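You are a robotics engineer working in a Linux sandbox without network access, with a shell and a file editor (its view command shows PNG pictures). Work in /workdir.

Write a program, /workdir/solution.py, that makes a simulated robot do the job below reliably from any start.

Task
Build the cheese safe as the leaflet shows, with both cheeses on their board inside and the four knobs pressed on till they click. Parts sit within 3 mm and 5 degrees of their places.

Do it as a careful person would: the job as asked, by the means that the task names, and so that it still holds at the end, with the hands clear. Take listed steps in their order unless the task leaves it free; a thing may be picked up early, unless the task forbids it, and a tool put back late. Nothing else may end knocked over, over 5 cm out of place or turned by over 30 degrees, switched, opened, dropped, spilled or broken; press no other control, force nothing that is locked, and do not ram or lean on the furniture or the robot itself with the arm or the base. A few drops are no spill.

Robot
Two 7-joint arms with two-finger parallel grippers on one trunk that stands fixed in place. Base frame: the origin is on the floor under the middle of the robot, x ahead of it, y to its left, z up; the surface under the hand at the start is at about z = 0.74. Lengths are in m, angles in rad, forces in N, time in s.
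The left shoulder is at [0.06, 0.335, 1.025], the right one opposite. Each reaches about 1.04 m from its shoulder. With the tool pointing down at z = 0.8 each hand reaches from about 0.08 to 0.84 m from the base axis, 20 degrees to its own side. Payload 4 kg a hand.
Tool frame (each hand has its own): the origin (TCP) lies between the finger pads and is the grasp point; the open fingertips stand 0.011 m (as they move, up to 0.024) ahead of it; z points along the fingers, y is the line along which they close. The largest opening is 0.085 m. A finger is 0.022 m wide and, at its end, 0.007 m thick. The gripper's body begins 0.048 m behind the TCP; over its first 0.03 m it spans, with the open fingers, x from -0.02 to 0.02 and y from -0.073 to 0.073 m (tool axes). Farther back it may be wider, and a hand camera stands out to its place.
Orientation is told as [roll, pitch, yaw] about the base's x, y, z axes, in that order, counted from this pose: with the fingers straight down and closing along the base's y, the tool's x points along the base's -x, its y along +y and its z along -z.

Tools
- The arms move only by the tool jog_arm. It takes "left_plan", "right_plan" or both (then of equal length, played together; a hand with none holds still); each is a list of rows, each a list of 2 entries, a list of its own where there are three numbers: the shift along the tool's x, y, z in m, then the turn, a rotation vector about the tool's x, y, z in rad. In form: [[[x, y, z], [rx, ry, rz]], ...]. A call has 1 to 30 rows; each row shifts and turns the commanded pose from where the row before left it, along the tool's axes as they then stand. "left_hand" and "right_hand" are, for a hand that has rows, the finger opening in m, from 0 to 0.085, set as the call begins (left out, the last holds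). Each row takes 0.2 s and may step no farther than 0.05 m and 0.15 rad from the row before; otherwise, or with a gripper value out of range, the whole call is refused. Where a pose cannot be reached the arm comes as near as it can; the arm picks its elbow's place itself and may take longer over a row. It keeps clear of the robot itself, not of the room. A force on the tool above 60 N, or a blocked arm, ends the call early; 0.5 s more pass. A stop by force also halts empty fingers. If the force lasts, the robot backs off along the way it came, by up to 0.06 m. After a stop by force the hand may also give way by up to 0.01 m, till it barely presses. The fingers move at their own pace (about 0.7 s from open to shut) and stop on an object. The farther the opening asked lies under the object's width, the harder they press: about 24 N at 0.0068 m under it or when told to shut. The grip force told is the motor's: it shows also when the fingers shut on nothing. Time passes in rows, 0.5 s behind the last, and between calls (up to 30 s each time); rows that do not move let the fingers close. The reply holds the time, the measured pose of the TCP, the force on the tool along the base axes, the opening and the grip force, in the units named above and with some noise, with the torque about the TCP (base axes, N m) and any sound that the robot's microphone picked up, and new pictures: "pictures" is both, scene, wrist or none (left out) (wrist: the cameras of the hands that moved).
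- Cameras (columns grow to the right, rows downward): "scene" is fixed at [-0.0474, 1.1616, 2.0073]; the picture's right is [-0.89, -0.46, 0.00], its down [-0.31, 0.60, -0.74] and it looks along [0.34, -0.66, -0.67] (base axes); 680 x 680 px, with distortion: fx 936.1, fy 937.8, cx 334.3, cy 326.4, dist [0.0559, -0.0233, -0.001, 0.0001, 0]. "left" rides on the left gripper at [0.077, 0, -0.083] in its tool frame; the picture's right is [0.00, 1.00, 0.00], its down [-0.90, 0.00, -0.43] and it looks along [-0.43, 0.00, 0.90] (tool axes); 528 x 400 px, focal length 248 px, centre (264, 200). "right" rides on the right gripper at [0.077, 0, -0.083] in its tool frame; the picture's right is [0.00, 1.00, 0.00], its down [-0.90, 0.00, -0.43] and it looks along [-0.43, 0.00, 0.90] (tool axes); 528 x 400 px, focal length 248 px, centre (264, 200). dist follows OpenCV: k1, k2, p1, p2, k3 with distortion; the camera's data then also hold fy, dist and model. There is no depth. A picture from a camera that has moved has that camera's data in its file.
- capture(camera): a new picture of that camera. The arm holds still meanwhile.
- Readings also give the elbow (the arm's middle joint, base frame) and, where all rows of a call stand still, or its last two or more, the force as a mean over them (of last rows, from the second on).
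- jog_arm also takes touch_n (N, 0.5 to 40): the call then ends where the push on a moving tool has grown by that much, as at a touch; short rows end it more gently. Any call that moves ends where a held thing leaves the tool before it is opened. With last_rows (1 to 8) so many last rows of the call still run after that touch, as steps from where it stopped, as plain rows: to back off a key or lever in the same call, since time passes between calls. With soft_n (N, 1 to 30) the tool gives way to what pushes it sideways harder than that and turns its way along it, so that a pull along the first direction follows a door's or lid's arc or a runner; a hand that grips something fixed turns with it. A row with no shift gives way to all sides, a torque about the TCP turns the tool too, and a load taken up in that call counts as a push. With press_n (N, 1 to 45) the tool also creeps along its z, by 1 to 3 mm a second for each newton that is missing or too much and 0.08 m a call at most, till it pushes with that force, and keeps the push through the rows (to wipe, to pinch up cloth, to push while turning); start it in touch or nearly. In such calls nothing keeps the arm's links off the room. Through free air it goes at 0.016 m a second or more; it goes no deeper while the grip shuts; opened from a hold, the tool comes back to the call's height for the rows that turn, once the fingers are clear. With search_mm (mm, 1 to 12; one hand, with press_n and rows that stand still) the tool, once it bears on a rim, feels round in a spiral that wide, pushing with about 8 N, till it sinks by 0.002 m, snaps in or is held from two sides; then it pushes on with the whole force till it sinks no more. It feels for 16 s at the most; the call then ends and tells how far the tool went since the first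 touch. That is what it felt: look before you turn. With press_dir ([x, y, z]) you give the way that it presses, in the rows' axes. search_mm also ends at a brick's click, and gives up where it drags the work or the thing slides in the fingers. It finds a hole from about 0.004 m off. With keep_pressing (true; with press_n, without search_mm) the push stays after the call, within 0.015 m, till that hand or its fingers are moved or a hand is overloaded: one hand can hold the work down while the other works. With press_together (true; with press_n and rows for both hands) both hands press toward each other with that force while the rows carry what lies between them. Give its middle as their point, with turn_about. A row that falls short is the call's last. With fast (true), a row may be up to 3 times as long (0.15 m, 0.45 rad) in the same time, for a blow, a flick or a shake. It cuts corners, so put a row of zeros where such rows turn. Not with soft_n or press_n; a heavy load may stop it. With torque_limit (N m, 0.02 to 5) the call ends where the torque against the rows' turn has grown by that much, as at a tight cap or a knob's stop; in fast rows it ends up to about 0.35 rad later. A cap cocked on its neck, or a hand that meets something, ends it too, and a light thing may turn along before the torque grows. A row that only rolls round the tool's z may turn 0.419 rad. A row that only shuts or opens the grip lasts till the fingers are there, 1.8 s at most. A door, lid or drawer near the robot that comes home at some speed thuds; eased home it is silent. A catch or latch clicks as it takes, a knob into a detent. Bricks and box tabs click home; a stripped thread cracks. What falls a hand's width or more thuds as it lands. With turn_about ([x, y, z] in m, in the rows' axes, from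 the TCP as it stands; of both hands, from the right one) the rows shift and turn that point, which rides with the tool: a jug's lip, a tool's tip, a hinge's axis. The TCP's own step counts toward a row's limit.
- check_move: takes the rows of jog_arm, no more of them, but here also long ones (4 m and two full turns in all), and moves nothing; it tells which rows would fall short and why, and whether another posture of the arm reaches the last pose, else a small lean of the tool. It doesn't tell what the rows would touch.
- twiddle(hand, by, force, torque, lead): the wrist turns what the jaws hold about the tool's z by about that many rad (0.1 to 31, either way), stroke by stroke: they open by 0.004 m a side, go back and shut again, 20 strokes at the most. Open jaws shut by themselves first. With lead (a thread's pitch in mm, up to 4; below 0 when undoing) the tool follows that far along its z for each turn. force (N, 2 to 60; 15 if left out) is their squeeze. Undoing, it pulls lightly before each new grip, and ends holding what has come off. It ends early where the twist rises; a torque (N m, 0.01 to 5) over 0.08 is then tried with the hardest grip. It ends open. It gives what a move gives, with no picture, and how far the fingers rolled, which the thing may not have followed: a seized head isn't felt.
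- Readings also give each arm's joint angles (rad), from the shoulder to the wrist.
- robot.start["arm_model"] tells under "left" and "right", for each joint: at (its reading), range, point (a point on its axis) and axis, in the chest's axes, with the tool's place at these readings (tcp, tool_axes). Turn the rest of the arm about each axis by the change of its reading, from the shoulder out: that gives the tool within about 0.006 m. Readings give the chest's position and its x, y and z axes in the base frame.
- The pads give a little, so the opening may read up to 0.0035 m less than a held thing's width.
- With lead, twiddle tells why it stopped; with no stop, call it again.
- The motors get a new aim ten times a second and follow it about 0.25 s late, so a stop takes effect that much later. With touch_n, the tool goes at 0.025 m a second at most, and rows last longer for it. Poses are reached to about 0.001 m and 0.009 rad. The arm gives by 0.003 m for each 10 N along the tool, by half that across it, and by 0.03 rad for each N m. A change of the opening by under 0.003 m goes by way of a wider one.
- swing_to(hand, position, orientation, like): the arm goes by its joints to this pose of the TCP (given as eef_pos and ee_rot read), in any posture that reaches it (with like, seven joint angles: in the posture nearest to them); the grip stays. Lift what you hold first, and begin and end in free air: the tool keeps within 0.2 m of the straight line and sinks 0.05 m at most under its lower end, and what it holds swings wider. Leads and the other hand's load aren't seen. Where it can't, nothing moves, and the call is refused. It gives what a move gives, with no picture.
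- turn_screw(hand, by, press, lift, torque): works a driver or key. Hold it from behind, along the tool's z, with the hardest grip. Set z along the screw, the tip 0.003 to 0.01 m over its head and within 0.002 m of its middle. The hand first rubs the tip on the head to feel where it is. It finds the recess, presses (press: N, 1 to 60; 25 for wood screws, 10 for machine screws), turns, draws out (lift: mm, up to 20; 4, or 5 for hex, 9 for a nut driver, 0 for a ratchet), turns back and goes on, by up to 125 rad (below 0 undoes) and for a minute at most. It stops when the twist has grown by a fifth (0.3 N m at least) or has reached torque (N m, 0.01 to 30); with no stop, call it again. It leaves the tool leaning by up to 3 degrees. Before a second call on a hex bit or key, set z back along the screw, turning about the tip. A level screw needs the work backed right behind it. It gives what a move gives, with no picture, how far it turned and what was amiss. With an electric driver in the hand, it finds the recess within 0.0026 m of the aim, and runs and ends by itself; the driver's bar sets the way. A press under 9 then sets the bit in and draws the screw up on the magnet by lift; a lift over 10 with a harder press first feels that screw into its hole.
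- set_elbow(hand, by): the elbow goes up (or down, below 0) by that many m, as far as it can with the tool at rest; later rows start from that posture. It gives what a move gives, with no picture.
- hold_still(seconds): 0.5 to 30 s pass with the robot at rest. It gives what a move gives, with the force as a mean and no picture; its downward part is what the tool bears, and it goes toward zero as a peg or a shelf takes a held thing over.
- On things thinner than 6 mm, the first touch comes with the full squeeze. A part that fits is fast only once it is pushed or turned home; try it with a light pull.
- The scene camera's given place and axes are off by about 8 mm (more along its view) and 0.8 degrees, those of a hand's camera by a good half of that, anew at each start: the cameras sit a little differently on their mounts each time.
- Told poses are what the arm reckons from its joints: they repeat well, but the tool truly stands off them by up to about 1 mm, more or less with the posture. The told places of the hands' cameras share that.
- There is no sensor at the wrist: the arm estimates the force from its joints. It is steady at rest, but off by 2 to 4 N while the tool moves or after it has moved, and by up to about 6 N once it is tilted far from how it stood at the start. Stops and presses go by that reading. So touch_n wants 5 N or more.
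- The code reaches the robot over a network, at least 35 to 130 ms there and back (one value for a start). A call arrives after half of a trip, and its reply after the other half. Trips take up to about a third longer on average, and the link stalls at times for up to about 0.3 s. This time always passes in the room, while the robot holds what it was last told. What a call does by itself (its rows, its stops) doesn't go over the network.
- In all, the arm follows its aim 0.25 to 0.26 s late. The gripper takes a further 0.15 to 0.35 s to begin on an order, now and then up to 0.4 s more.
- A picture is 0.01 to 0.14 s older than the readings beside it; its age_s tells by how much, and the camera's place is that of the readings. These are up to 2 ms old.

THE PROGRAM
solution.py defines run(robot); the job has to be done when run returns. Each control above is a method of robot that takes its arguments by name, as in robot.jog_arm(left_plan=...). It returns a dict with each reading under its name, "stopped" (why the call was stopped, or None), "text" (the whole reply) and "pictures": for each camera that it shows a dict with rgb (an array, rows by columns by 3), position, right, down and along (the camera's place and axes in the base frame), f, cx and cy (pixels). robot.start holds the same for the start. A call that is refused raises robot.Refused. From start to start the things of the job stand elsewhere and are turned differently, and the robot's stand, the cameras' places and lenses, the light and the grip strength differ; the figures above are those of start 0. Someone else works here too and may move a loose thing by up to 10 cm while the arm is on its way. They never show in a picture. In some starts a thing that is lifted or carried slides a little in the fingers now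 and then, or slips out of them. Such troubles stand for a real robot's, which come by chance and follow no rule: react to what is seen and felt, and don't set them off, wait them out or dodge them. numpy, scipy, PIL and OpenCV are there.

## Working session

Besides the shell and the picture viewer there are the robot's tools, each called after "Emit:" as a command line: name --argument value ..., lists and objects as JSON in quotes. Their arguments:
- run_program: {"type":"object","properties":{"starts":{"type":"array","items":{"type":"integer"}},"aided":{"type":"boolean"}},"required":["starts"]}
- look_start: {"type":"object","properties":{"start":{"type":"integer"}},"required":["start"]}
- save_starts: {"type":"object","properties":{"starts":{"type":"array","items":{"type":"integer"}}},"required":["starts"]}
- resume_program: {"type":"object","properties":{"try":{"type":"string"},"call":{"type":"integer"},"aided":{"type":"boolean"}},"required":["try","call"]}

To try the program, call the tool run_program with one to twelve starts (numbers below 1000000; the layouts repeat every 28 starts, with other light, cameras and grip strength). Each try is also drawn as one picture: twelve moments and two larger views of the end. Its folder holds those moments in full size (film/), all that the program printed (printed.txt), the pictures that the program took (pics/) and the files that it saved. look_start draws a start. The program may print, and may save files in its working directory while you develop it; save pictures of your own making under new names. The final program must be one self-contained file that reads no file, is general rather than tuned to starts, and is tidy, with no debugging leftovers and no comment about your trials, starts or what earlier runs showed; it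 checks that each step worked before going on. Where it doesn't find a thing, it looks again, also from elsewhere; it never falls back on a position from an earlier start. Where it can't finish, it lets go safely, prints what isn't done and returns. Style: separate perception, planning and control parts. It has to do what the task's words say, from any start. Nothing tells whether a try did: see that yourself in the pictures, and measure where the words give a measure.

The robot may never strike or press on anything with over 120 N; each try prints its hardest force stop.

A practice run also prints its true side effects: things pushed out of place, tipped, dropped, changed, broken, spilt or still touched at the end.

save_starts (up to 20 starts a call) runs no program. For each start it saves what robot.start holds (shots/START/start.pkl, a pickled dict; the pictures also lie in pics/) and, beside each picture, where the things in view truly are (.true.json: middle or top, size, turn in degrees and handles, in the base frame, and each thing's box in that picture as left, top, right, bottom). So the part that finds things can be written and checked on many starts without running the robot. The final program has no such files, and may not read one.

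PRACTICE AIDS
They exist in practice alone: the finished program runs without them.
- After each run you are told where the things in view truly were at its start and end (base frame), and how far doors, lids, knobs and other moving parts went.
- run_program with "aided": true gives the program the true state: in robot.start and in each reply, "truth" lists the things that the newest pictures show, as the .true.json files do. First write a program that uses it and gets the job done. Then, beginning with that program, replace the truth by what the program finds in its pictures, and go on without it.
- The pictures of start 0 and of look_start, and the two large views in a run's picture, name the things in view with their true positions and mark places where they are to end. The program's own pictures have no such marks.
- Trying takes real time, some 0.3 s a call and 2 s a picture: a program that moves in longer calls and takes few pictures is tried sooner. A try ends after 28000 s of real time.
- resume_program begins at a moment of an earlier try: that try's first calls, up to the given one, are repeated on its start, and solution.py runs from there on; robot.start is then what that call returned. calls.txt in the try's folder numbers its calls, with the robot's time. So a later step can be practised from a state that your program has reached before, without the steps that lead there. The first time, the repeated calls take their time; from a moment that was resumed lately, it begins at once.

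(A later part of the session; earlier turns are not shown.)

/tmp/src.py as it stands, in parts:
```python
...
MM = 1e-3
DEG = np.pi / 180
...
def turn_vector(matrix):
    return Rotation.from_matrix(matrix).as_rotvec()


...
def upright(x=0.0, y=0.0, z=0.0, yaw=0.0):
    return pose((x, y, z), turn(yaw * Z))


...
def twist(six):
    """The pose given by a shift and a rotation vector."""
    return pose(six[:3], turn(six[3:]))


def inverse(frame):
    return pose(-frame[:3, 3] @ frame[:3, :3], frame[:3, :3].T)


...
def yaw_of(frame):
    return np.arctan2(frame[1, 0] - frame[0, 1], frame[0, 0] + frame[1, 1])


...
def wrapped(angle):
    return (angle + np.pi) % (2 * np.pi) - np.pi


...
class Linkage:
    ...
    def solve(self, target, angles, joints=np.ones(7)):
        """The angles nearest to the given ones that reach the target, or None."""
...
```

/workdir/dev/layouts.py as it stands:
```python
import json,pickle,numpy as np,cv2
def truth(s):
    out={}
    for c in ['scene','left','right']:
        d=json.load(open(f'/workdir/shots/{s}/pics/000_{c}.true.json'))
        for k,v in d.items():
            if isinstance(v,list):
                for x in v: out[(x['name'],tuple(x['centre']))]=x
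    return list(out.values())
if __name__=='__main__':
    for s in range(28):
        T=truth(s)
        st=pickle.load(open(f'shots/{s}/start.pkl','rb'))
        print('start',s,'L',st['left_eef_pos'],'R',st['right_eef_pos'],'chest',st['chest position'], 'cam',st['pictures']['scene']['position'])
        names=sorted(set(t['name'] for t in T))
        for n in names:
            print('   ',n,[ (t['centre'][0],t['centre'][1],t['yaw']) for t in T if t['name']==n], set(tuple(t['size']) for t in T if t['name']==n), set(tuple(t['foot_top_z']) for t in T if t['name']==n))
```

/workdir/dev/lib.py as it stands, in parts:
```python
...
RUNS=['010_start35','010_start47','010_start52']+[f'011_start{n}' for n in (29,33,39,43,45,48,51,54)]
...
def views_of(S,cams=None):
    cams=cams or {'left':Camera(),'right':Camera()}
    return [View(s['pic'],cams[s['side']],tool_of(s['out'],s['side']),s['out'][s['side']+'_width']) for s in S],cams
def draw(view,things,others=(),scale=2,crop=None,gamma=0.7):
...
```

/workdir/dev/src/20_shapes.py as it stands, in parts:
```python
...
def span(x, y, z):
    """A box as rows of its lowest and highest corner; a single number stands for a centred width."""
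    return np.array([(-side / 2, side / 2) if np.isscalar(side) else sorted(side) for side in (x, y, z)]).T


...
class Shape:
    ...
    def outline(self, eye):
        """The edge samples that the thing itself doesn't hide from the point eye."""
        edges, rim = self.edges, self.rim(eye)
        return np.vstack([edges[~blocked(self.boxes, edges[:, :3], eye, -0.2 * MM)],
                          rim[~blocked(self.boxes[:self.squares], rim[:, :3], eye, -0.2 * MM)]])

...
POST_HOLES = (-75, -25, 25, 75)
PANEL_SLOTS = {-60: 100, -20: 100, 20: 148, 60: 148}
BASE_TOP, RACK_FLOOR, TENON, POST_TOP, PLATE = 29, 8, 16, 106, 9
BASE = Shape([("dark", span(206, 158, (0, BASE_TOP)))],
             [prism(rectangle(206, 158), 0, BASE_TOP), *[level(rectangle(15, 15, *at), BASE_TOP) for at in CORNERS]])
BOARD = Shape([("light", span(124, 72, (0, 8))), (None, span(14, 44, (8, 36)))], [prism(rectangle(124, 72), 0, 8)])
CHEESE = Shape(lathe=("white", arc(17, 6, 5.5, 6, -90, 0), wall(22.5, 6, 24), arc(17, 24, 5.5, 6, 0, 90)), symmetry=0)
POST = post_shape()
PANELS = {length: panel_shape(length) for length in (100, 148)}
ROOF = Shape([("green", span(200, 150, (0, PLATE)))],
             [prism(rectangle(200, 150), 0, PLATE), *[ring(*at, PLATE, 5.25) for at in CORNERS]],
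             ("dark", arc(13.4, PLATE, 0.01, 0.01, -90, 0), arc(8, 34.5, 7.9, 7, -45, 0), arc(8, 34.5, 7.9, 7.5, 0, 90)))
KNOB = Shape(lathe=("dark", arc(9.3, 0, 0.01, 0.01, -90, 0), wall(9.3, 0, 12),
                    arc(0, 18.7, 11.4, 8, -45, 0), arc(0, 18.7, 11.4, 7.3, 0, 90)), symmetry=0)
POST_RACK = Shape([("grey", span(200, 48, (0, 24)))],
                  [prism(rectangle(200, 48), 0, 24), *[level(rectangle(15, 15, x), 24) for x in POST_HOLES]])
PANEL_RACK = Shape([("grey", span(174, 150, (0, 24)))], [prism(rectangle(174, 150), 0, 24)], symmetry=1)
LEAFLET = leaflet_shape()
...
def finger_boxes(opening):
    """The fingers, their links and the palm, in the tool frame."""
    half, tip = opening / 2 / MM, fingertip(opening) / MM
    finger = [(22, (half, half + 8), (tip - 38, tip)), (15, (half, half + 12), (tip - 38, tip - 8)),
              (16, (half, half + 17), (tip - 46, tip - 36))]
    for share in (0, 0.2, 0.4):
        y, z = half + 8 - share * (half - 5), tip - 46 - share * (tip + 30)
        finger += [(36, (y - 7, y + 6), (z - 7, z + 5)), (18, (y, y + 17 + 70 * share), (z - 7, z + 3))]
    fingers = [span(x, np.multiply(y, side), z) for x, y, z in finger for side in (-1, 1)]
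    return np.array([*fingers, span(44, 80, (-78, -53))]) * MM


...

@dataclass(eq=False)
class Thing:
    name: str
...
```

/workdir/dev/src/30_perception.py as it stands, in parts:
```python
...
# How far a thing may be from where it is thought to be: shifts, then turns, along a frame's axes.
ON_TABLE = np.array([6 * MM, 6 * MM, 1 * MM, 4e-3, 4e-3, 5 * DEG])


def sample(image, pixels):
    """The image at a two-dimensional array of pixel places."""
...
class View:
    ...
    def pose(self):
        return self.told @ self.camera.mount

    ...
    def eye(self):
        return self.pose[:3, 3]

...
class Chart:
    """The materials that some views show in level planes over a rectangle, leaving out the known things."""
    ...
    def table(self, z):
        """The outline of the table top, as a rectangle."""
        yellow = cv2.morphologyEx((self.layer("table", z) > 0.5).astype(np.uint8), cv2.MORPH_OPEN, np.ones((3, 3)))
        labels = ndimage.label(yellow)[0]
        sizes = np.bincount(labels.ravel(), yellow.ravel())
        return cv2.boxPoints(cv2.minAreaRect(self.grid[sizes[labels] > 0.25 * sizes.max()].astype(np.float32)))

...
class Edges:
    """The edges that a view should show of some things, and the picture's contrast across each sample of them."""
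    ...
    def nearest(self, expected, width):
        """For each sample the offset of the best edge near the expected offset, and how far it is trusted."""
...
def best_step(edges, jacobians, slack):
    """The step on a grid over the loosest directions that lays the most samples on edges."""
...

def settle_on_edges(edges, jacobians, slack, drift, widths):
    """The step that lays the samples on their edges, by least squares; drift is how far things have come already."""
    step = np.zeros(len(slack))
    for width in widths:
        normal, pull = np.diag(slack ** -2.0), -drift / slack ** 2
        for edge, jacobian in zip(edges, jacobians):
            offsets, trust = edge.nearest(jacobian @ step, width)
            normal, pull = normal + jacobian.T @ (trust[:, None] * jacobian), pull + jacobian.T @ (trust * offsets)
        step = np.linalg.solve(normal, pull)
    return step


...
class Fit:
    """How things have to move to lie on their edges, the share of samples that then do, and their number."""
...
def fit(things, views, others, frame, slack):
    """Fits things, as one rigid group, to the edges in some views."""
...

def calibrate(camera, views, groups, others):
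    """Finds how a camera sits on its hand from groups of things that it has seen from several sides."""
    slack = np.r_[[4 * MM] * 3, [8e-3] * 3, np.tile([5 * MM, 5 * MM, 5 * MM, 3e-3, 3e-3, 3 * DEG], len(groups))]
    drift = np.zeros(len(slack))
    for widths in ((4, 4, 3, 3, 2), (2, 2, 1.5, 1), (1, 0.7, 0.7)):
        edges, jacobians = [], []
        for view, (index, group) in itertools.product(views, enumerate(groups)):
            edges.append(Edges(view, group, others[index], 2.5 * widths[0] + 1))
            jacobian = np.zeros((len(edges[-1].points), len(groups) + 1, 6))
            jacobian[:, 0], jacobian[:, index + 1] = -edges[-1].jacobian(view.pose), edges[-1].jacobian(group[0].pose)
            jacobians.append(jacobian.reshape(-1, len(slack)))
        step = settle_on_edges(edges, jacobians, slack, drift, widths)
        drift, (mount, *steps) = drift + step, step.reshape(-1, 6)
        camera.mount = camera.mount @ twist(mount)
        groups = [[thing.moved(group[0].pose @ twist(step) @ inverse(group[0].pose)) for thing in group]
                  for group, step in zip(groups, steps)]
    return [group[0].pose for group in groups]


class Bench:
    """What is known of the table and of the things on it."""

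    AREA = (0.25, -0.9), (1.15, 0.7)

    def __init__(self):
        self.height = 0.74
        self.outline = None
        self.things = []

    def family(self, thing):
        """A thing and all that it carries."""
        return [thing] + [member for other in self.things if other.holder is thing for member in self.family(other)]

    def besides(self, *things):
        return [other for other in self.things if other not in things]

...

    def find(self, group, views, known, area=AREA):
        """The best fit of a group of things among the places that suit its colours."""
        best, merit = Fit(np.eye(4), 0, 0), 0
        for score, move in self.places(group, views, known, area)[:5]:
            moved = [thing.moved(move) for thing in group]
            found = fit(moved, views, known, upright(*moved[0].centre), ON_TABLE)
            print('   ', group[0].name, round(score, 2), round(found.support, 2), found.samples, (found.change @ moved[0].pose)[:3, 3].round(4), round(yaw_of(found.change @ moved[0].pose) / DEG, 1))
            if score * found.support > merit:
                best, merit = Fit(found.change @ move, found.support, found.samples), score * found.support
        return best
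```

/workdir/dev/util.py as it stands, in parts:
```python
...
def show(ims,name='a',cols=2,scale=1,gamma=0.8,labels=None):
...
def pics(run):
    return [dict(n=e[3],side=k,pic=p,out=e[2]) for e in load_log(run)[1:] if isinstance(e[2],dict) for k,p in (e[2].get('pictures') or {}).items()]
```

View /workdir/dev/a.png

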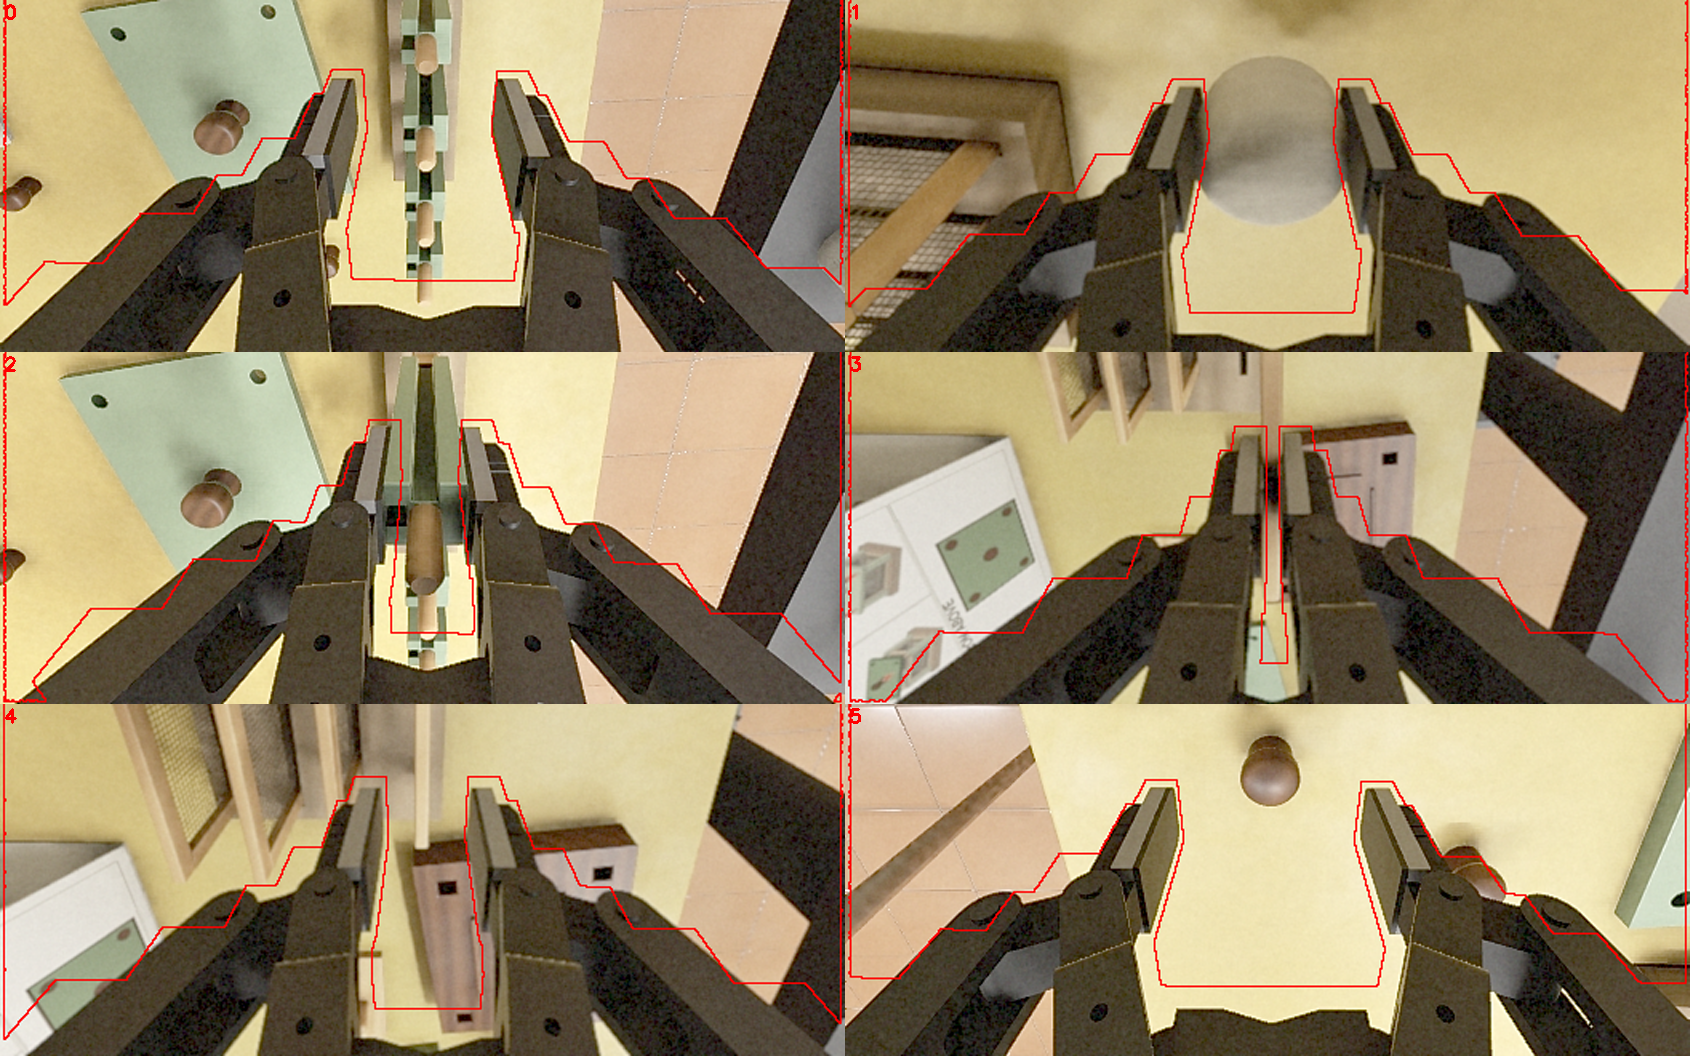

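```bash
cd /workdir/dev; python3 - <<'E'
s=open('src/20_shapes.py').read()
s=s.replace("[(36, (y - 7, y + 6), (z - 7, z + 5)), (18, (y, y + 17 + 70 * share), (z - 7, z + 3))]","[(36, (y - 5, y + 6), (z - 7, z + 5)), (18, (y, y + 22 + 55 * share), (z - 7, z + 3))]").replace("span(44, 80, (-78, -53))","span(44, 80, (-78, -55))")
s+='''

def kit(height):
    """The things of the job as they rest at first, in groups that stand together, each round the z axis."""
    def single(name, shape):
        return [Thing(name, shape, upright(z=height))]

    posts, panels = single("post rack", POST_RACK), single("panel rack", PANEL_RACK)
    foot = height + RACK_FLOOR * MM
    posts += [Thing("post", POST, upright(x * MM, 0, foot), posts[0]) for x in POST_HOLES]
    panels += [Thing("short panel" if length == 100 else "long panel", PANELS[length], upright(0, y * MM, foot), panels[0])
               for y, length in PANEL_SLOTS.items()]
    return [single("base", BASE), single("roof", ROOF), panels, single("leaflet", LEAFLET), single("board", BOARD), posts,
            *[single("cheese", CHEESE) for _ in range(2)], *[single("knob", KNOB) for _ in range(4)]]
'''
open('src/20_shapes.py','w').write(s)
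s=open('src/30_perception.py').read()
a=s.index('    def find(self')
s=s[:a]+'''    def find(self, group, views, known, area=AREA):
        """The best fit of a group of things among the places that suit its colours."""
        places = self.places(group, views, known, area)[:5]
        best, merit = Fit(np.eye(4), 0, 0), 0
        for score, move in places:
            if score > max(merit, 0.6 * places[0][0]):
                moved = [thing.moved(move) for thing in group]
                found = fit(moved, views, known, upright(*moved[0].centre), ON_TABLE)
                _log(group[0].name, score, found, moved)
                if score * found.support > merit:
                    best, merit = Fit(found.change @ move, found.support, found.samples), score * found.support
        return best

    def face_grooves(self, post, views):
        """Turns a post's model by quarter turns till its grooves lie where the views show them."""
        turns = [post.pose @ upright(yaw=quarter * np.pi / 2) @ inverse(post.pose) for quarter in range(4)]
        fits = [fit([post.moved(change)], views, self.besides(post), post.pose, SEATED) for change in turns]
        best = int(np.argmax([found.support for found in fits]))
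        _log2([round(f.support, 2) for f in fits])
        post.pose = fits[best].change @ turns[best] @ post.pose

    def discover(self, views):
        """Calibrates the cameras and finds all things in the views; tells which it can't find."""
        self.things, self.outline = [], Chart(views, *self.AREA).table(self.height)
        landmarks = [[group[0].moved(move) for _, move in self.places(group, views, [])[:1]] for group in kit(self.height)[:2]]
        if not all(landmarks):
            return ["base or roof"]
        cameras = {view.camera: [other for other in views if other.camera is view.camera] for view in views}
        self.height = np.mean([calibrate(camera, own, landmarks, []) for camera, own in cameras.items()])
        missing = []
        for group in kit(self.height):
            found = self.find(group, views, self.things)
            if found.support < FOUND:
                missing.append(group[0].name)
                continue
            self.things += group
            self.move(group[0], found.change)
        for post in self.named("post"):
            self.face_grooves(post, views)
        large = [self.family(thing) for thing in self.named("base", "roof", "board", "panel rack", "post rack")]
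        for camera, own in cameras.items():
            calibrate(camera, own, large, self.things)
        return missing
'''
s=s.replace('''    def family(self, thing):''','''    def named(self, *names):
        return [thing for thing in self.things if thing.name in names]

    def family(self, thing):''')
s=s.replace('''ON_TABLE = np.array([6 * MM, 6 * MM, 1 * MM, 4e-3, 4e-3, 5 * DEG])
''','''ON_TABLE = np.array([6 * MM, 6 * MM, 1 * MM, 4e-3, 4e-3, 5 * DEG])
SEATED = np.array([1 * MM, 1 * MM, 0.7 * MM, 8e-3, 8e-3, 3 * DEG])
FOUND = 0.4
''')
a=s.index('def calibrate');b=s.index('class Bench')
s=s[:a]+'''def calibrate(camera, views, groups, others):
    """Finds how a camera sits on its hand from groups of things seen from several sides; gives the table's height."""
    slack = np.r_[[4 * MM] * 3, [8e-3] * 3, np.tile([5 * MM, 5 * MM, 5 * MM, 3e-3, 3e-3, 3 * DEG], len(groups))]
    drift = np.r_[camera.mount[:3, 3], turn_vector(camera.mount[:3, :3]), np.zeros(6 * len(groups))]
    others = [[thing for thing in others if thing not in group] for group in groups]
    for widths in ((4, 4, 3, 3, 2), (2, 2, 1.5, 1), (1, 0.7, 0.7))[bool(drift.any()):]:
        edges, jacobians = [], []
        for view, (index, group) in itertools.product(views, enumerate(groups)):
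            edges.append(Edges(view, group, others[index], 2.5 * widths[0] + 1))
            jacobian = np.zeros((len(edges[-1].points), len(groups) + 1, 6))
            jacobian[:, 0], jacobian[:, index + 1] = -edges[-1].jacobian(view.pose), edges[-1].jacobian(group[0].pose)
            jacobians.append(jacobian.reshape(-1, len(slack)))
        step = settle_on_edges(edges, jacobians, slack, drift, widths)
        drift, (mount, *steps) = drift + step, step.reshape(-1, 6)
        camera.mount = camera.mount @ twist(mount)
        groups = [[thing.moved(group[0].pose @ twist(step) @ inverse(group[0].pose)) for thing in group]
                  for group, step in zip(groups, steps)]
    _log3(camera, groups)
    return np.mean([group[0].pose[2, 3] for group in groups])


'''+s[b:]
open('src/30_perception.py','w').write(s)
E
cat > t2.py <<'E'
from lib import *
import lib,sys
LOG=[]
lib._log=lambda n,sc,f,m:LOG.append(f'{n} {sc:.2f}/{f.support:.2f}')
lib._log2=lambda x:LOG.append(str([float(a) for a in x]))
lib._log3=lambda c,g:print('   cal',(c.mount[:3,3]*1e3).round(1),(turn_vector(c.mount[:3,:3])*1e3).round(1),[round(float(x[0].pose[2,3]*1e3),1) for x in g])
ims=[];import pickle
for r in [RUNS[int(i)] for i in sys.argv[1:]]:
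    V,cams=views_of(pics(r));t0=time.time();B=Bench();LOG.clear();print(r)
    miss=B.discover(V);T=truth(int(r.split('start')[1])%28);err=[]
    for t in T:
        c=min(B.things,key=lambda x:np.linalg.norm(x.centre-t['centre']));s=c.shape.symmetry
        err.append((np.linalg.norm((c.centre-t['centre'])[:2])*1e3,abs(wrapped((yaw_of(c.pose)-t['yaw']*DEG)*s))/max(s,1)/DEG))
    print('  ',miss,'max err',np.max(err,axis=0).round(1),'h',round(B.height,4),'table',B.outline.min(0).round(2),B.outline.max(0).round(2),round(time.time()-t0,1));print('  ',', '.join(LOG))
    pickle.dump(([(t.name,t.pose) for t in B.things],B.outline),open(f'/tmp/bench_{r}.pkl','wb'))
E
python3 t2.py 0 1 2 3 4 5 > /tmp/o1 & python3 t2.py 6 7 8 9 10 > /tmp/o2; wait; cat /tmp/o1 /tmp/o2
```

```text
010_start35
   cal [-1.3 -1.2 -1.4] [ 6.7 -1.1 -0.3] [737.7, 739.7]
   cal [ 2.4 -0.2 -3. ] [-6.4  1.6  0.8] [738.3, 740.0]
   cal [-1.4 -0.7 -2. ] [ 7.4 -1.  -0.3] [738.4, 740.3, 739.9, 738.3, 739.8]
   cal [ 2.6 -0.9 -3.1] [-7.3  1.7 -2.2] [738.0, 739.4, 739.7, 738.2, 739.3]
   [] max err [2.3 1.5] h 0.7389 table [ 0.36 -0.85] [1.15 0.46] 15.6
   base 0.82/0.65, roof 0.72/0.74, panel rack 0.62/0.64, leaflet 0.39/0.83, board 0.80/0.66, post rack 0.29/0.47, post rack 0.24/0.26, post rack 0.19/0.41, cheese 0.65/0.50, cheese 0.59/0.49, cheese 0.59/0.49, cheese 0.36/0.23, knob 0.48/0.77, knob 0.43/0.83, knob 0.42/0.83, knob 0.41/0.82, knob 0.43/0.83, knob 0.42/0.83, knob 0.41/0.82, knob 0.42/0.83, knob 0.41/0.82, knob 0.41/0.82, knob 0.34/0.59, [0.45, 0.62, 0.66, 0.51], [0.41, 0.52, 0.57, 0.49], [0.46, 0.55, 0.6, 0.52], [0.46, 0.57, 0.62, 0.53]
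010_start47
   cal [ 0.7 -4.5 -7.2] [ 3.1 -0.5  6.4] [738.9, 740.7]
   cal [ 2.5 -3.6 -5.1] [ 4.  -0.5  5.4] [739.4, 740.8]
   cal [ 0.6 -4.8 -6.5] [ 2.9 -0.4  8.5] [738.2, 740.2, 740.6, 739.1, 739.7]
   cal [ 2.7 -2.7 -5.6] [ 5.6 -0.6  7. ] [739.9, 741.7, 741.0, 738.5, 740.4]
   [] max err [3.1 0.9] h 0.7399 table [ 0.45 -0.81] [1.15 0.5 ] 16.6
   base 0.82/0.69, roof 0.75/0.72, panel rack 0.57/0.60, panel rack 0.42/0.33, panel rack 0.38/0.41, leaflet 0.46/0.73, leaflet 0.38/0.48, board 0.78/0.67, post rack 0.35/0.57, post rack 0.25/0.38, post rack 0.22/0.45, cheese 0.60/0.50, cheese 0.46/0.59, cheese 0.46/0.59, knob 0.51/0.84, knob 0.46/0.82, knob 0.46/0.86, knob 0.45/0.85, knob 0.46/0.82, knob 0.46/0.86, knob 0.45/0.85, knob 0.46/0.82, knob 0.45/0.85, knob 0.45/0.85, [0.48, 0.55, 0.61, 0.55], [0.56, 0.64, 0.68, 0.6], [0.61, 0.69, 0.74, 0.67], [0.7, 0.72, 0.77, 0.76]
010_start52
   cal [-0.4  1.7 -9.8] [8.7 1.5 4.9] [740.0, 741.8]
   cal [ 2.   3.1 -5. ] [-4.8  2.9  1.1] [739.6, 741.6]
   cal [ -0.5   1.8 -10. ] [8.8 1.6 5.6] [740.2, 742.0, 741.8, 739.0, 740.6]
   cal [ 1.7  3.5 -5.4] [-4.5  3.2  2.7] [740.3, 742.0, 740.4, 739.6, 740.5]
   [] max err [5.  0.5] h 0.7408 table [ 0.45 -0.8 ] [1.15 0.5 ] 17.8
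   base 0.84/0.73, roof 0.75/0.83, panel rack 0.54/0.73, leaflet 0.46/0.80, leaflet 0.39/0.65, board 0.66/0.71, post rack 0.33/0.63, post rack 0.23/0.48, post rack 0.22/0.48, cheese 0.65/0.48, cheese 0.64/0.48, cheese 0.64/0.48, knob 0.61/0.88, knob 0.56/0.91, knob 0.55/0.93, knob 0.56/0.91, knob 0.55/0.93, knob 0.55/0.93, knob 0.48/0.94, [0.63, 0.68, 0.69, 0.65], [0.6, 0.68, 0.7, 0.64], [0.61, 0.7, 0.75, 0.66], [0.63, 0.73, 0.78, 0.68]
011_start29
   cal [8.1 6.6 4.7] [12.8  2.1 -6.3] [742.9, 742.5]
   cal [ 1.3  3.2 -3.3] [-5.2 -1.4  5.1] [740.1, 742.0]
   cal [7.5 3.8 5.3] [ 6.   8.4 -4.3] [741.0, 742.4, 742.8, 741.3, 740.9]
   cal [ 1.3  3.6 -3.5] [-4.3 -1.3  4.8] [740.1, 741.8, 740.4, 739.7, 740.2]
   [] max err [ 2.2 91.4] h 0.7419 table [ 0.41 -0.8 ] [1.15 0.51] 18.3
   base 0.80/0.74, roof 0.75/0.67, panel rack 0.51/0.72, panel rack 0.37/0.48, panel rack 0.37/0.44, leaflet 0.44/0.68, leaflet 0.35/0.40, board 0.75/0.64, post rack 0.39/0.53, post rack 0.31/0.36, post rack 0.28/0.40, cheese 0.64/0.52, cheese 0.56/0.53, cheese 0.56/0.53, knob 0.63/0.75, knob 0.63/0.72, knob 0.62/0.70, knob 0.60/0.74, knob 0.63/0.72, knob 0.62/0.70, knob 0.60/0.74, knob 0.62/0.70, knob 0.60/0.74, knob 0.62/0.70, [0.53, 0.62, 0.67, 0.6], [0.52, 0.59, 0.66, 0.59], [0.52, 0.57, 0.58, 0.54], [0.62, 0.6, 0.65, 0.67]
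011_start33
   cal [ 0.2  1.2 -3.7] [-0.6 -4.1  8.2] [735.1, 741.5]
   cal [5.2 2.8 4.9] [  6.2 -11.2   1.1] [742.0, 732.2]
   cal [ 0.8 -0.3 -2.7] [-3.7 -5.8  8.2] [740.4, 739.9, 738.1, 738.4]
   cal [ 1.   6.8 -0.9] [16.9  0.4 -4.6] [737.3, 728.9, 724.1, 738.8]
   ['base', 'leaflet', 'cheese', 'cheese'] max err [221.   48.6] h 0.7377 table [ 0.31 -0.74] [1.15 0.56] 17.9
   base 0.61/0.39, roof 0.70/0.71, panel rack 0.48/0.40, panel rack 0.32/0.27, panel rack 0.30/0.26, leaflet 0.36/0.18, leaflet 0.30/0.21, board 0.71/0.53, post rack 0.40/0.65, post rack 0.29/0.52, post rack 0.28/0.36, cheese 0.60/0.39, cheese 0.59/0.39, cheese 0.41/0.30, cheese 0.40/0.28, cheese 0.60/0.39, cheese 0.59/0.39, cheese 0.41/0.30, cheese 0.40/0.28, knob 0.52/0.89, knob 0.50/0.89, knob 0.50/0.89, knob 0.45/0.91, knob 0.41/0.28, knob 0.41/0.28, knob 0.40/0.65, knob 0.39/0.32, knob 0.39/0.19, knob 0.39/0.39, [0.63, 0.71, 0.75, 0.69], [0.69, 0.74, 0.78, 0.74], [0.71, 0.75, 0.78, 0.76], [0.73, 0.78, 0.81, 0.78]
011_start39
   cal [4.6 0.7 2.6] [ 4.9  1.4 -2.8] [740.3, 741.3]
   cal [ 1.8 -1.9 -2.9] [4.7 3.5 1.2] [742.4, 737.4]
   cal [4.7 1.  2.4] [ 5.2  1.6 -3.3] [740.7, 741.7, 744.8, 739.5, 741.2]
   cal [ 2.1 -1.9 -1.2] [6.  2.  6.6] [740.5, 740.5, 740.9, 740.3, 742.0]
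   [] max err [1.9 0.8] h 0.7403 table [ 0.3  -0.76] [1.15 0.66] 15.8
   base 0.67/0.64, roof 0.76/0.81, panel rack 0.56/0.67, leaflet 0.38/0.84, leaflet 0.32/0.31, board 0.81/0.75, post rack 0.38/0.68, post rack 0.27/0.55, post rack 0.26/0.55, cheese 0.67/0.57, cheese 0.65/0.55, cheese 0.65/0.55, knob 0.64/0.93, knob 0.63/0.88, knob 0.60/0.93, knob 0.63/0.88, knob 0.60/0.93, knob 0.58/0.87, knob 0.60/0.93, knob 0.58/0.87, knob 0.58/0.87, [0.61, 0.68, 0.73, 0.67], [0.71, 0.81, 0.86, 0.78], [0.74, 0.81, 0.85, 0.81], [0.78, 0.84, 0.86, 0.83]
011_start43
   cal [0.1 1.  2.8] [ 4.  -0.4 -1. ] [738.9, 740.8]
   cal [ 0.6  0.  -3.6] [5.1 2.4 5.8] [740.6, 741.4]
   cal [-0.1  1.3  2.5] [ 4.6  0.  -0.3] [739.1, 741.2, 741.9, 739.6, 741.0]
   cal [ 0.2  1.  -3.6] [7.1 2.9 7. ] [740.9, 741.3, 740.7, 740.8, 742.0]
   ['leaflet'] max err [2.2 1.1] h 0.7404 table [ 0.4  -0.76] [1.14 0.56] 17.5
   base 0.67/0.75, roof 0.77/0.79, panel rack 0.38/0.71, panel rack 0.32/0.46, panel rack 0.31/0.45, leaflet 0.34/0.20, leaflet 0.33/0.22, leaflet 0.31/0.28, leaflet 0.20/0.23, board 0.74/0.78, post rack 0.30/0.56, post rack 0.21/0.43, post rack 0.21/0.40, cheese 0.59/0.55, cheese 0.56/0.67, cheese 0.44/0.18, cheese 0.40/0.35, cheese 0.39/0.34, cheese 0.59/0.55, cheese 0.44/0.18, cheese 0.40/0.35, cheese 0.39/0.34, cheese 0.39/0.25, knob 0.56/0.78, knob 0.50/0.76, knob 0.49/0.79, knob 0.47/0.80, knob 0.50/0.76, knob 0.49/0.79, knob 0.47/0.80, knob 0.42/0.33, knob 0.41/0.35, knob 0.50/0.76, knob 0.47/0.80, knob 0.42/0.33, knob 0.41/0.35, knob 0.47/0.80, knob 0.42/0.33, knob 0.41/0.35, knob 0.38/0.31, [0.53, 0.65, 0.68, 0.58], [0.51, 0.6, 0.64, 0.56], [0.55, 0.61, 0.63, 0.59], [0.59, 0.67, 0.69, 0.63]
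011_start45
   cal [-3.3  2.6 -1.1] [-1.2 -2.7 -4.8] [738.0, 740.5]
   cal [-3.5 -1.9  2.1] [-5.4 -8.   0.9] [739.9, 742.3]
   cal [-3.4  2.4 -0.8] [-1.5 -2.5 -4.9] [737.9, 740.2, 740.6, 739.6, 739.7]
   cal [-4.  -1.2  1.6] [-3.9 -7.1  1. ] [740.4, 742.3, 741.1, 740.0, 740.9]
   [] max err [2.6 0.8] h 0.7402 table [ 0.45 -0.81] [1.15 0.5 ] 16.1
   base 0.83/0.70, roof 0.74/0.76, panel rack 0.62/0.69, leaflet 0.45/0.78, leaflet 0.39/0.56, board 0.80/0.67, post rack 0.32/0.54, post rack 0.27/0.23, post rack 0.23/0.21, post rack 0.23/0.40, post rack 0.22/0.20, cheese 0.65/0.51, cheese 0.61/0.57, cheese 0.65/0.51, knob 0.54/0.78, knob 0.50/0.86, knob 0.47/0.86, knob 0.44/0.88, knob 0.54/0.78, knob 0.47/0.86, knob 0.44/0.88, knob 0.47/0.86, knob 0.44/0.88, knob 0.44/0.88, [0.51, 0.58, 0.66, 0.61], [0.53, 0.6, 0.66, 0.6], [0.56, 0.66, 0.7, 0.62], [0.6, 0.67, 0.73, 0.65]
011_start48
   cal [ 0.8 -0.5 -2.4] [ 3.9 -7.8  7.5] [737.7, 740.1]
   cal [0.2 1.5 1.8] [-0.8  4.1 -7.6] [739.6, 740.8]
   cal [ 0.5  0.4 -3.5] [ 5.  -7.1  6.9] [739.0, 741.4, 740.1, 739.7, 740.6]
   cal [0.3 1.8 1.3] [-0.5  4.1 -6. ] [740.0, 741.3, 740.4, 740.3, 740.8]
   ['leaflet'] max err [1.7 0.6] h 0.7396 table [ 0.35 -0.85] [1.09 0.45] 18.4
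   base 0.83/0.78, roof 0.76/0.85, panel rack 0.49/0.73, panel rack 0.36/0.52, leaflet 0.36/0.33, leaflet 0.32/0.23, leaflet 0.22/0.36, leaflet 0.22/0.34, leaflet 0.22/0.18, board 0.70/0.78, post rack 0.35/0.66, post rack 0.26/0.51, post rack 0.25/0.28, post rack 0.24/0.50, cheese 0.60/0.61, cheese 0.57/0.55, cheese 0.42/0.45, cheese 0.39/0.38, cheese 0.57/0.55, cheese 0.42/0.45, cheese 0.39/0.38, cheese 0.36/0.31, cheese 0.35/0.27, knob 0.60/0.88, knob 0.60/0.88, knob 0.57/0.90, knob 0.53/0.92, knob 0.60/0.88, knob 0.57/0.90, knob 0.53/0.92, knob 0.57/0.90, knob 0.53/0.92, knob 0.53/0.92, [0.63, 0.74, 0.78, 0.7], [0.61, 0.75, 0.79, 0.69], [0.65, 0.76, 0.79, 0.7], [0.73, 0.78, 0.82, 0.77]
011_start51
   cal [-2.9 -3.7  4.2] [-2.8  7.8 -3.5] [741.1, 740.0]
   cal [-0.2 -1.7 -5.4] [ 5.6 -2.9  1.3] [739.7, 740.0]
   cal [-2.9 -3.5  3.4] [-3.1  8.  -4.4] [740.0, 741.0, 742.0, 740.6, 740.3]
   cal [-0.4 -1.3 -5.6] [ 6.7 -2.4  1.6] [739.8, 740.0, 740.9, 740.7, 738.1]
   [] max err [3.5 1.1] h 0.7402 table [ 0.35 -0.82] [1.15 0.5 ] 17.1
   base 0.73/0.69, roof 0.75/0.85, panel rack 0.57/0.69, leaflet 0.37/0.61, leaflet 0.32/0.38, leaflet 0.27/0.36, board 0.83/0.69, post rack 0.34/0.53, post rack 0.28/0.46, post rack 0.24/0.41, cheese 0.68/0.48, cheese 0.60/0.58, cheese 0.68/0.48, knob 0.55/0.89, knob 0.54/0.89, knob 0.52/0.67, knob 0.51/0.91, knob 0.54/0.89, knob 0.52/0.67, knob 0.51/0.91, knob 0.52/0.67, knob 0.51/0.91, knob 0.52/0.67, [0.49, 0.54, 0.62, 0.56], [0.54, 0.65, 0.72, 0.63], [0.59, 0.71, 0.76, 0.66], [0.6, 0.69, 0.73, 0.68]
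011_start54
   cal [  2.    0.3 -10.1] [ 3.4 -4.1  2.6] [739.9, 741.5]
   cal [  2.    1.3 -10. ] [-3.5  3.2  0. ] [739.6, 740.6]
   cal [  2.2   0.2 -10.3] [ 3.1 -4.5  3. ] [739.9, 741.7, 742.1, 739.6, 740.5]
   cal [ 1.7  1.6 -9.7] [-2.5  3.6  0.2] [739.3, 740.6, 739.9, 738.8, 739.5]
   [] max err [2.4 0.8] h 0.7404 table [ 0.4 -0.8] [1.15 0.5 ] 16.5
   base 0.82/0.82, roof 0.74/0.87, panel rack 0.52/0.74, leaflet 0.30/0.89, board 0.81/0.80, post rack 0.39/0.71, post rack 0.30/0.47, cheese 0.39/0.62, cheese 0.25/0.61, cheese 0.25/0.61, knob 0.58/0.90, knob 0.55/0.92, knob 0.55/0.92, knob 0.52/0.92, knob 0.51/0.92, knob 0.52/0.92, knob 0.51/0.92, knob 0.51/0.92, [0.66, 0.74, 0.83, 0.76], [0.67, 0.73, 0.8, 0.74], [0.73, 0.78, 0.85, 0.82], [0.75, 0.78, 0.84, 0.83]
```

```bash
cd /workdir/dev; python3 - <<'E'
s=open('src/30_perception.py').read()
a=s.index('def settle_on_edges');b=s.index('@dataclass\nclass Fit')
s=s[:a]+'''def settle_on_edges(edges, jacobians, slack, drift, widths, guesses=None):
    """The step that lays the samples on their edges, by least squares; drift is how far things have come already."""
    guesses = guesses or [np.zeros(len(jacobian)) for jacobian in jacobians]
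    for width in widths:
        normal, pull = np.diag(slack ** -2.0), -drift / slack ** 2
        for edge, jacobian, guess in zip(edges, jacobians, guesses):
            offsets, trust = edge.nearest(guess, width)
            normal, pull = normal + jacobian.T @ (trust[:, None] * jacobian), pull + jacobian.T @ (trust * offsets)
        step = np.linalg.solve(normal, pull)
        guesses = [jacobian @ step for jacobian in jacobians]
    return step


'''+s[b:]
a=s.index('def calibrate');b=s.index('class Bench')
s=s[:a]+'''def calibrate(camera, views, groups):
    """Finds how a camera sits on its hand from groups of things seen from several sides; tells how they must move."""
    slack = np.r_[[5 * MM] * 3, [8e-3] * 3, np.tile([6 * MM, 6 * MM, 4 * MM, 3e-3, 3e-3, 4 * DEG], len(groups))]
    drift, changes = np.zeros(len(slack)), [np.eye(4)] * len(groups)
    camera.mount = np.eye(4)
    for reach, widths in ((16, (1.5, 3, 3, 2, 2)), (6, (2, 2, 1.5, 1)), (4, (1, 0.7, 0.7))):
        moved = [[thing.moved(change) for thing in group] for group, change in zip(groups, changes)]
        edges, jacobians, guesses = [], [], []
        for view, (index, group) in itertools.product(views, enumerate(moved)):
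            edge = Edges(view, group, sum(moved[:index] + moved[index + 1:], []), reach)
            own = edge.jacobian(group[0].pose)
            if len(own) >= 40:
                jacobian = np.zeros((len(own), len(groups) + 1, 6))
                jacobian[:, 0], jacobian[:, index + 1] = -edge.jacobian(view.pose), own
                edges.append(edge)
                jacobians.append(jacobian.reshape(len(own), -1))
                guesses.append(own @ (np.zeros(6) if drift.any() else best_step([edge], [own], ON_TABLE)))
        step = settle_on_edges(edges, jacobians, slack, drift, widths, guesses)
        drift, (mount, *steps) = drift + step, step.reshape(-1, 6)
        camera.mount = camera.mount @ twist(mount)
        changes = [now[0].pose @ twist(step) @ inverse(was[0].pose) for now, was, step in zip(moved, groups, steps)]
    _log3(camera, [[g[0].moved(c)] for g, c in zip(groups, changes)])
    return changes


'''+s[b:]
a=s.index('    def discover')
s=s[:a]+'''    def discover(self, views):
        """Calibrates the cameras and finds all things in the views; tells which it can't find."""
        self.things, self.outline = [], Chart(views, *self.AREA).table(self.height)
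        landmarks = []
        for group in kit(self.height)[:5]:
            for _, move in self.places(group, views, sum(landmarks, []))[:1]:
                landmarks.append([thing.moved(move) for thing in group])
        rises = [change[2, 3] + change[2, :3] @ group[0].pose[:3, 3] - group[0].pose[2, 3]
                 for camera in {view.camera for view in views}
                 for group, change in zip(landmarks, calibrate(camera, [v for v in views if v.camera is camera], landmarks))]
        self.height += np.median(rises)
        missing = []
        for group in kit(self.height):
            found = self.find(group, views, self.things)
            if found.support < FOUND:
                missing.append(group[0].name)
                continue
            self.things += group
            self.move(group[0], found.change)
        for post in self.named("post"):
            self.face_grooves(post, views)
        return missing
'''
open('src/30_perception.py','w').write(s)
s=open('src/20_shapes.py').read()
s=s.replace('''panels, single("leaflet", LEAFLET), single("board", BOARD), posts,
''','''panels, single("board", BOARD), posts, single("leaflet", LEAFLET),
''')
open('src/20_shapes.py','w').write(s)
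E
sed -i "s/print('  ',', '.join(LOG))/print('  ',', '.join(l for l in LOG if l[0]=='[' or 'leaf' in l))/" t2.py
python3 t2.py 0 3 4 5 > /tmp/o1 & python3 t2.py 6 8 9 > /tmp/o2; wait; cat /tmp/o1 /tmp/o2
python3 - <<'E'
from lib import *
S=[pics(RUNS[i])[j] for i in (4,5,6,8) for j in (0,4)]
show([s['pic']['rgb'] for s in S],cols=4,gamma=1,scale=0.8)
E
```

```text
010_start35
   cal [ 2.8 -0.9 -3.3] [-7.2  1.5 -2.7] [738.1, 739.6, 740.0, 738.4, 737.8]
   cal [-1.4 -0.9 -2. ] [ 6.9 -1.  -0.8] [738.4, 740.3, 740.0, 739.0, 739.9]
   [] max err [2.5 1.3] h 0.7393 table [ 0.36 -0.85] [1.15 0.46] 22.5
   leaflet 0.38/0.68, leaflet 0.27/0.55, [0.44, 0.63, 0.66, 0.5], [0.4, 0.49, 0.54, 0.48], [0.43, 0.54, 0.58, 0.5], [0.45, 0.57, 0.61, 0.52]
011_start29
   cal [ 1.2  3.4 -3.5] [-4.8 -1.2  5.2] [740.2, 742.0, 740.3, 739.7, 741.1]
   cal [-4.   0.6 10.3] [-1.1 29.4 -7.3] [740.6, 736.6, 740.0, 742.7, 734.5]
   [] max err [ 3.5 89.4] h 0.7403 table [ 0.41 -0.8 ] [1.15 0.51] 23.0
   leaflet 0.42/0.62, leaflet 0.35/0.47, [0.36, 0.45, 0.47, 0.39], [0.46, 0.5, 0.52, 0.48], [0.46, 0.47, 0.47, 0.44], [0.55, 0.53, 0.56, 0.58]
011_start33
   cal [ -0.5   2.1 -16.3] [ 4.5 -0.3  0.4] [740.6, 740.3, 741.2, 737.9, 742.2]
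   cal [ 0.6 -0.4 -3.1] [-4.1 -5.5  9.2] [738.3, 740.8, 742.8, 740.0, 740.1]
   ['leaflet'] max err [12.9  1.2] h 0.7405 table [ 0.31 -0.74] [1.15 0.56] 21.9
   leaflet 0.40/0.20, leaflet 0.31/0.25, [0.67, 0.76, 0.81, 0.73], [0.71, 0.76, 0.81, 0.77], [0.74, 0.78, 0.81, 0.78], [0.77, 0.82, 0.83, 0.8]
011_start39
   cal [4.7 1.1 2.5] [ 5.7  1.3 -2.5] [740.5, 741.5, 742.7, 739.0, 741.1]
   cal [ 2.1 -1.8 -1.2] [6.2 2.  6.8] [740.5, 741.1, 740.9, 740.3, 741.6]
   [] max err [1.7 0.8] h 0.741 table [ 0.3  -0.76] [1.15 0.66] 19.7
   leaflet 0.39/0.93, [0.63, 0.73, 0.78, 0.7], [0.72, 0.82, 0.86, 0.78], [0.74, 0.81, 0.85, 0.8], [0.78, 0.84, 0.86, 0.83]
011_start43
   cal [ 0.2  1.  -3.7] [7.1 2.8 7. ] [741.0, 741.5, 740.9, 740.9, 742.8]
   cal [-0.   1.3  2.8] [ 5.1 -0.1  0.3] [738.7, 740.7, 741.1, 739.2, 740.8]
   ['leaflet'] max err [2. 1.] h 0.7409 table [ 0.4  -0.76] [1.14 0.56] 25.1
   leaflet 0.34/0.20, leaflet 0.33/0.21, [0.53, 0.66, 0.68, 0.58], [0.52, 0.6, 0.63, 0.56], [0.55, 0.61, 0.63, 0.59], [0.59, 0.66, 0.68, 0.63]
011_start48
   cal [0.3 1.7 1.4] [-0.7  4.  -5.7] [739.9, 741.2, 740.3, 739.5, 740.8]
   cal [ 0.7  0.3 -3.1] [ 5.1 -7.5  7.4] [738.6, 741.0, 740.0, 740.0, 740.3]
   ['leaflet'] max err [2.1 0.6] h 0.7402 table [ 0.35 -0.85] [1.09 0.45] 22.8
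   leaflet 0.35/0.34, leaflet 0.31/0.23, leaflet 0.23/0.40, leaflet 0.22/0.35, leaflet 0.22/0.34, [0.62, 0.74, 0.79, 0.71], [0.63, 0.76, 0.8, 0.7], [0.66, 0.77, 0.8, 0.71], [0.74, 0.8, 0.83, 0.78]
011_start51
   cal [-0.4 -0.9 -5.9] [ 7.4 -2.5  1.5] [740.1, 740.0, 741.3, 740.8, 741.4]
   cal [-2.7 -3.5  4.1] [-2.6  7.8 -4.1] [739.2, 740.3, 740.0, 739.8, 739.6]
   [] max err [3.7 1.1] h 0.7401 table [ 0.35 -0.82] [1.15 0.5 ] 22.6
   leaflet 0.37/0.59, leaflet 0.32/0.37, leaflet 0.27/0.33, [0.49, 0.54, 0.62, 0.56], [0.53, 0.66, 0.73, 0.64], [0.59, 0.71, 0.77, 0.66], [0.6, 0.69, 0.74, 0.68]
```

View /workdir/dev/a.png

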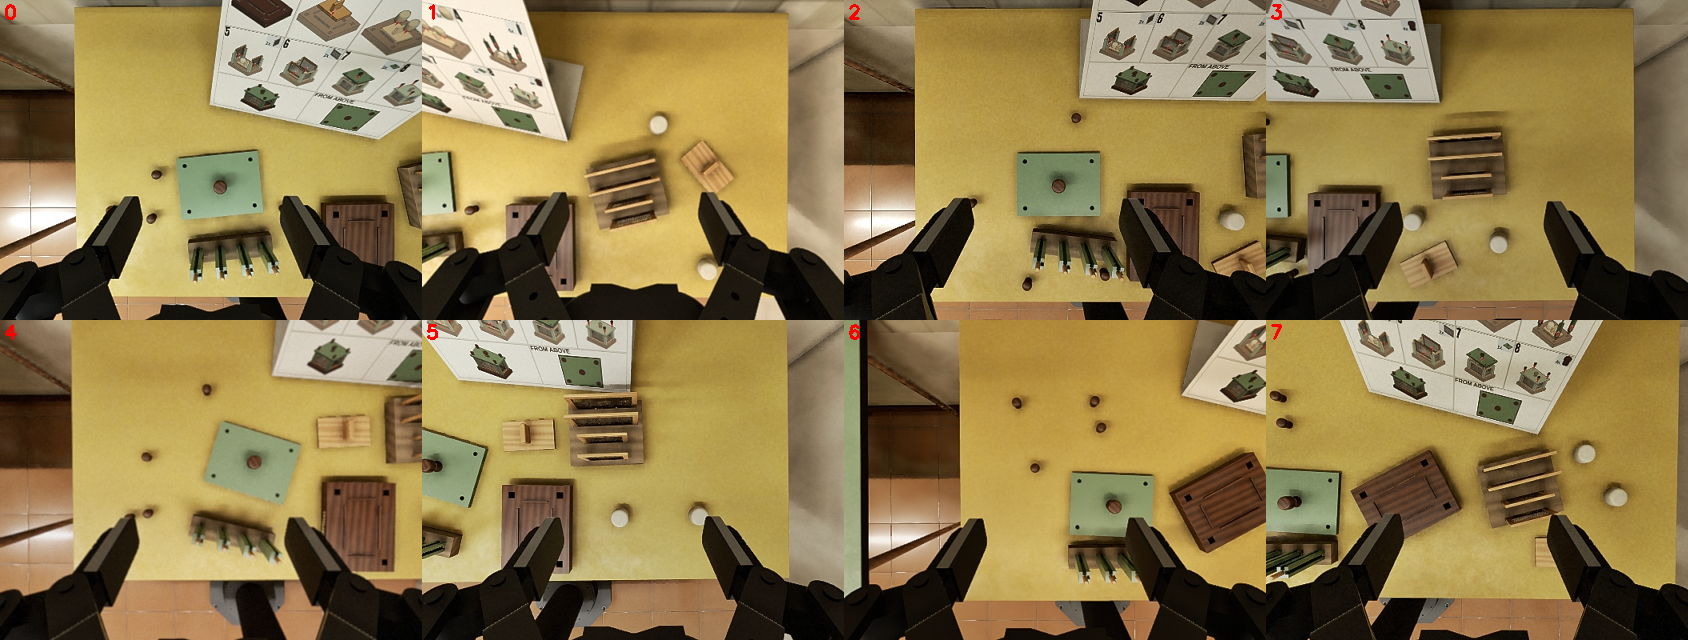

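```bash
cd /workdir/dev; cat > t4.py <<'E'
from lib import *
import lib
lib._log3=lambda c,g:print('   cal',(c.mount[:3,3]*1e3).round(1),(turn_vector(c.mount[:3,:3])*1e3).round(1),[(x[0].pose[:3,3]*1e3).round(1).tolist() for x in g])
V,cams=views_of(pics('011_start29'));B=Bench();B.outline=Chart(V,*B.AREA).table(.74);L=[]
for group in kit(.74)[:5]:
    for _, move in B.places(group, V, sum(L, []))[:1]: L.append([t.moved(move) for t in group])
ch=calibrate(cams['right'],V[4:],L);L=[[t.moved(c) for t in g] for g,c in zip(L,ch)]
show([draw(v,sum(L,[]),scale=2) for v in V[:4]],cols=2,gamma=1,scale=.8)
for v in V[:4]:
    for g in L:
        f=fit(g,[v],[],upright(*g[0].centre),ON_TABLE*[1.5,1.5,5,1,1,1])
        if f.samples>40: print(g[0].name,f.samples,round(f.support,2),((f.change@g[0].pose-g[0].pose)[:3,3]*1e3).round(1),round(yaw_of(f.change)/DEG,1),end=' | ')
    print()
E
python3 t4.py
```

```text
   cal [ 1.2  3.4 -3.5] [-4.8 -1.2  5.2] [[692.3, -173.2, 740.2], [697.5, 90.0, 742.0], [754.7, -406.9, 740.3], [508.8, -166.4, 739.7], [574.1, 146.7, 741.1]]
base 160 0.83 [-1.4  8.2  1.7] -0.1 | roof 213 0.9 [-0.3 10.   4. ] -0.2 | board 110 0.84 [-3.1  5.7 -0.7] -0.3 | post rack 622 0.59 [ 0.3 10.5  5.5] -0.4 | 
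roof 168 0.92 [ 9.6 -4.4  4.5] -0.4 | post rack 544 0.67 [10.6 -3.8  4.9] -0.9 | 
base 149 0.69 [-12.8  -1.6   5.3] -0.0 | roof 220 0.88 [-11.4   1.4   4.8] -0.2 | board 98 0.79 [-13.6   0.    6.9] 0.0 | post rack 587 0.56 [-10.8   2.    3.6] -0.3 | 
base 154 0.83 [  2.  -13.7   5.2] -0.4 | roof 251 0.88 [  3.3 -12.8   5.7] -0.4 | board 44 0.95 [  2.1 -13.1   1.2] -0.3 | post rack 571 0.65 [  3.6 -12.2   4.3] -0.8 | 
```

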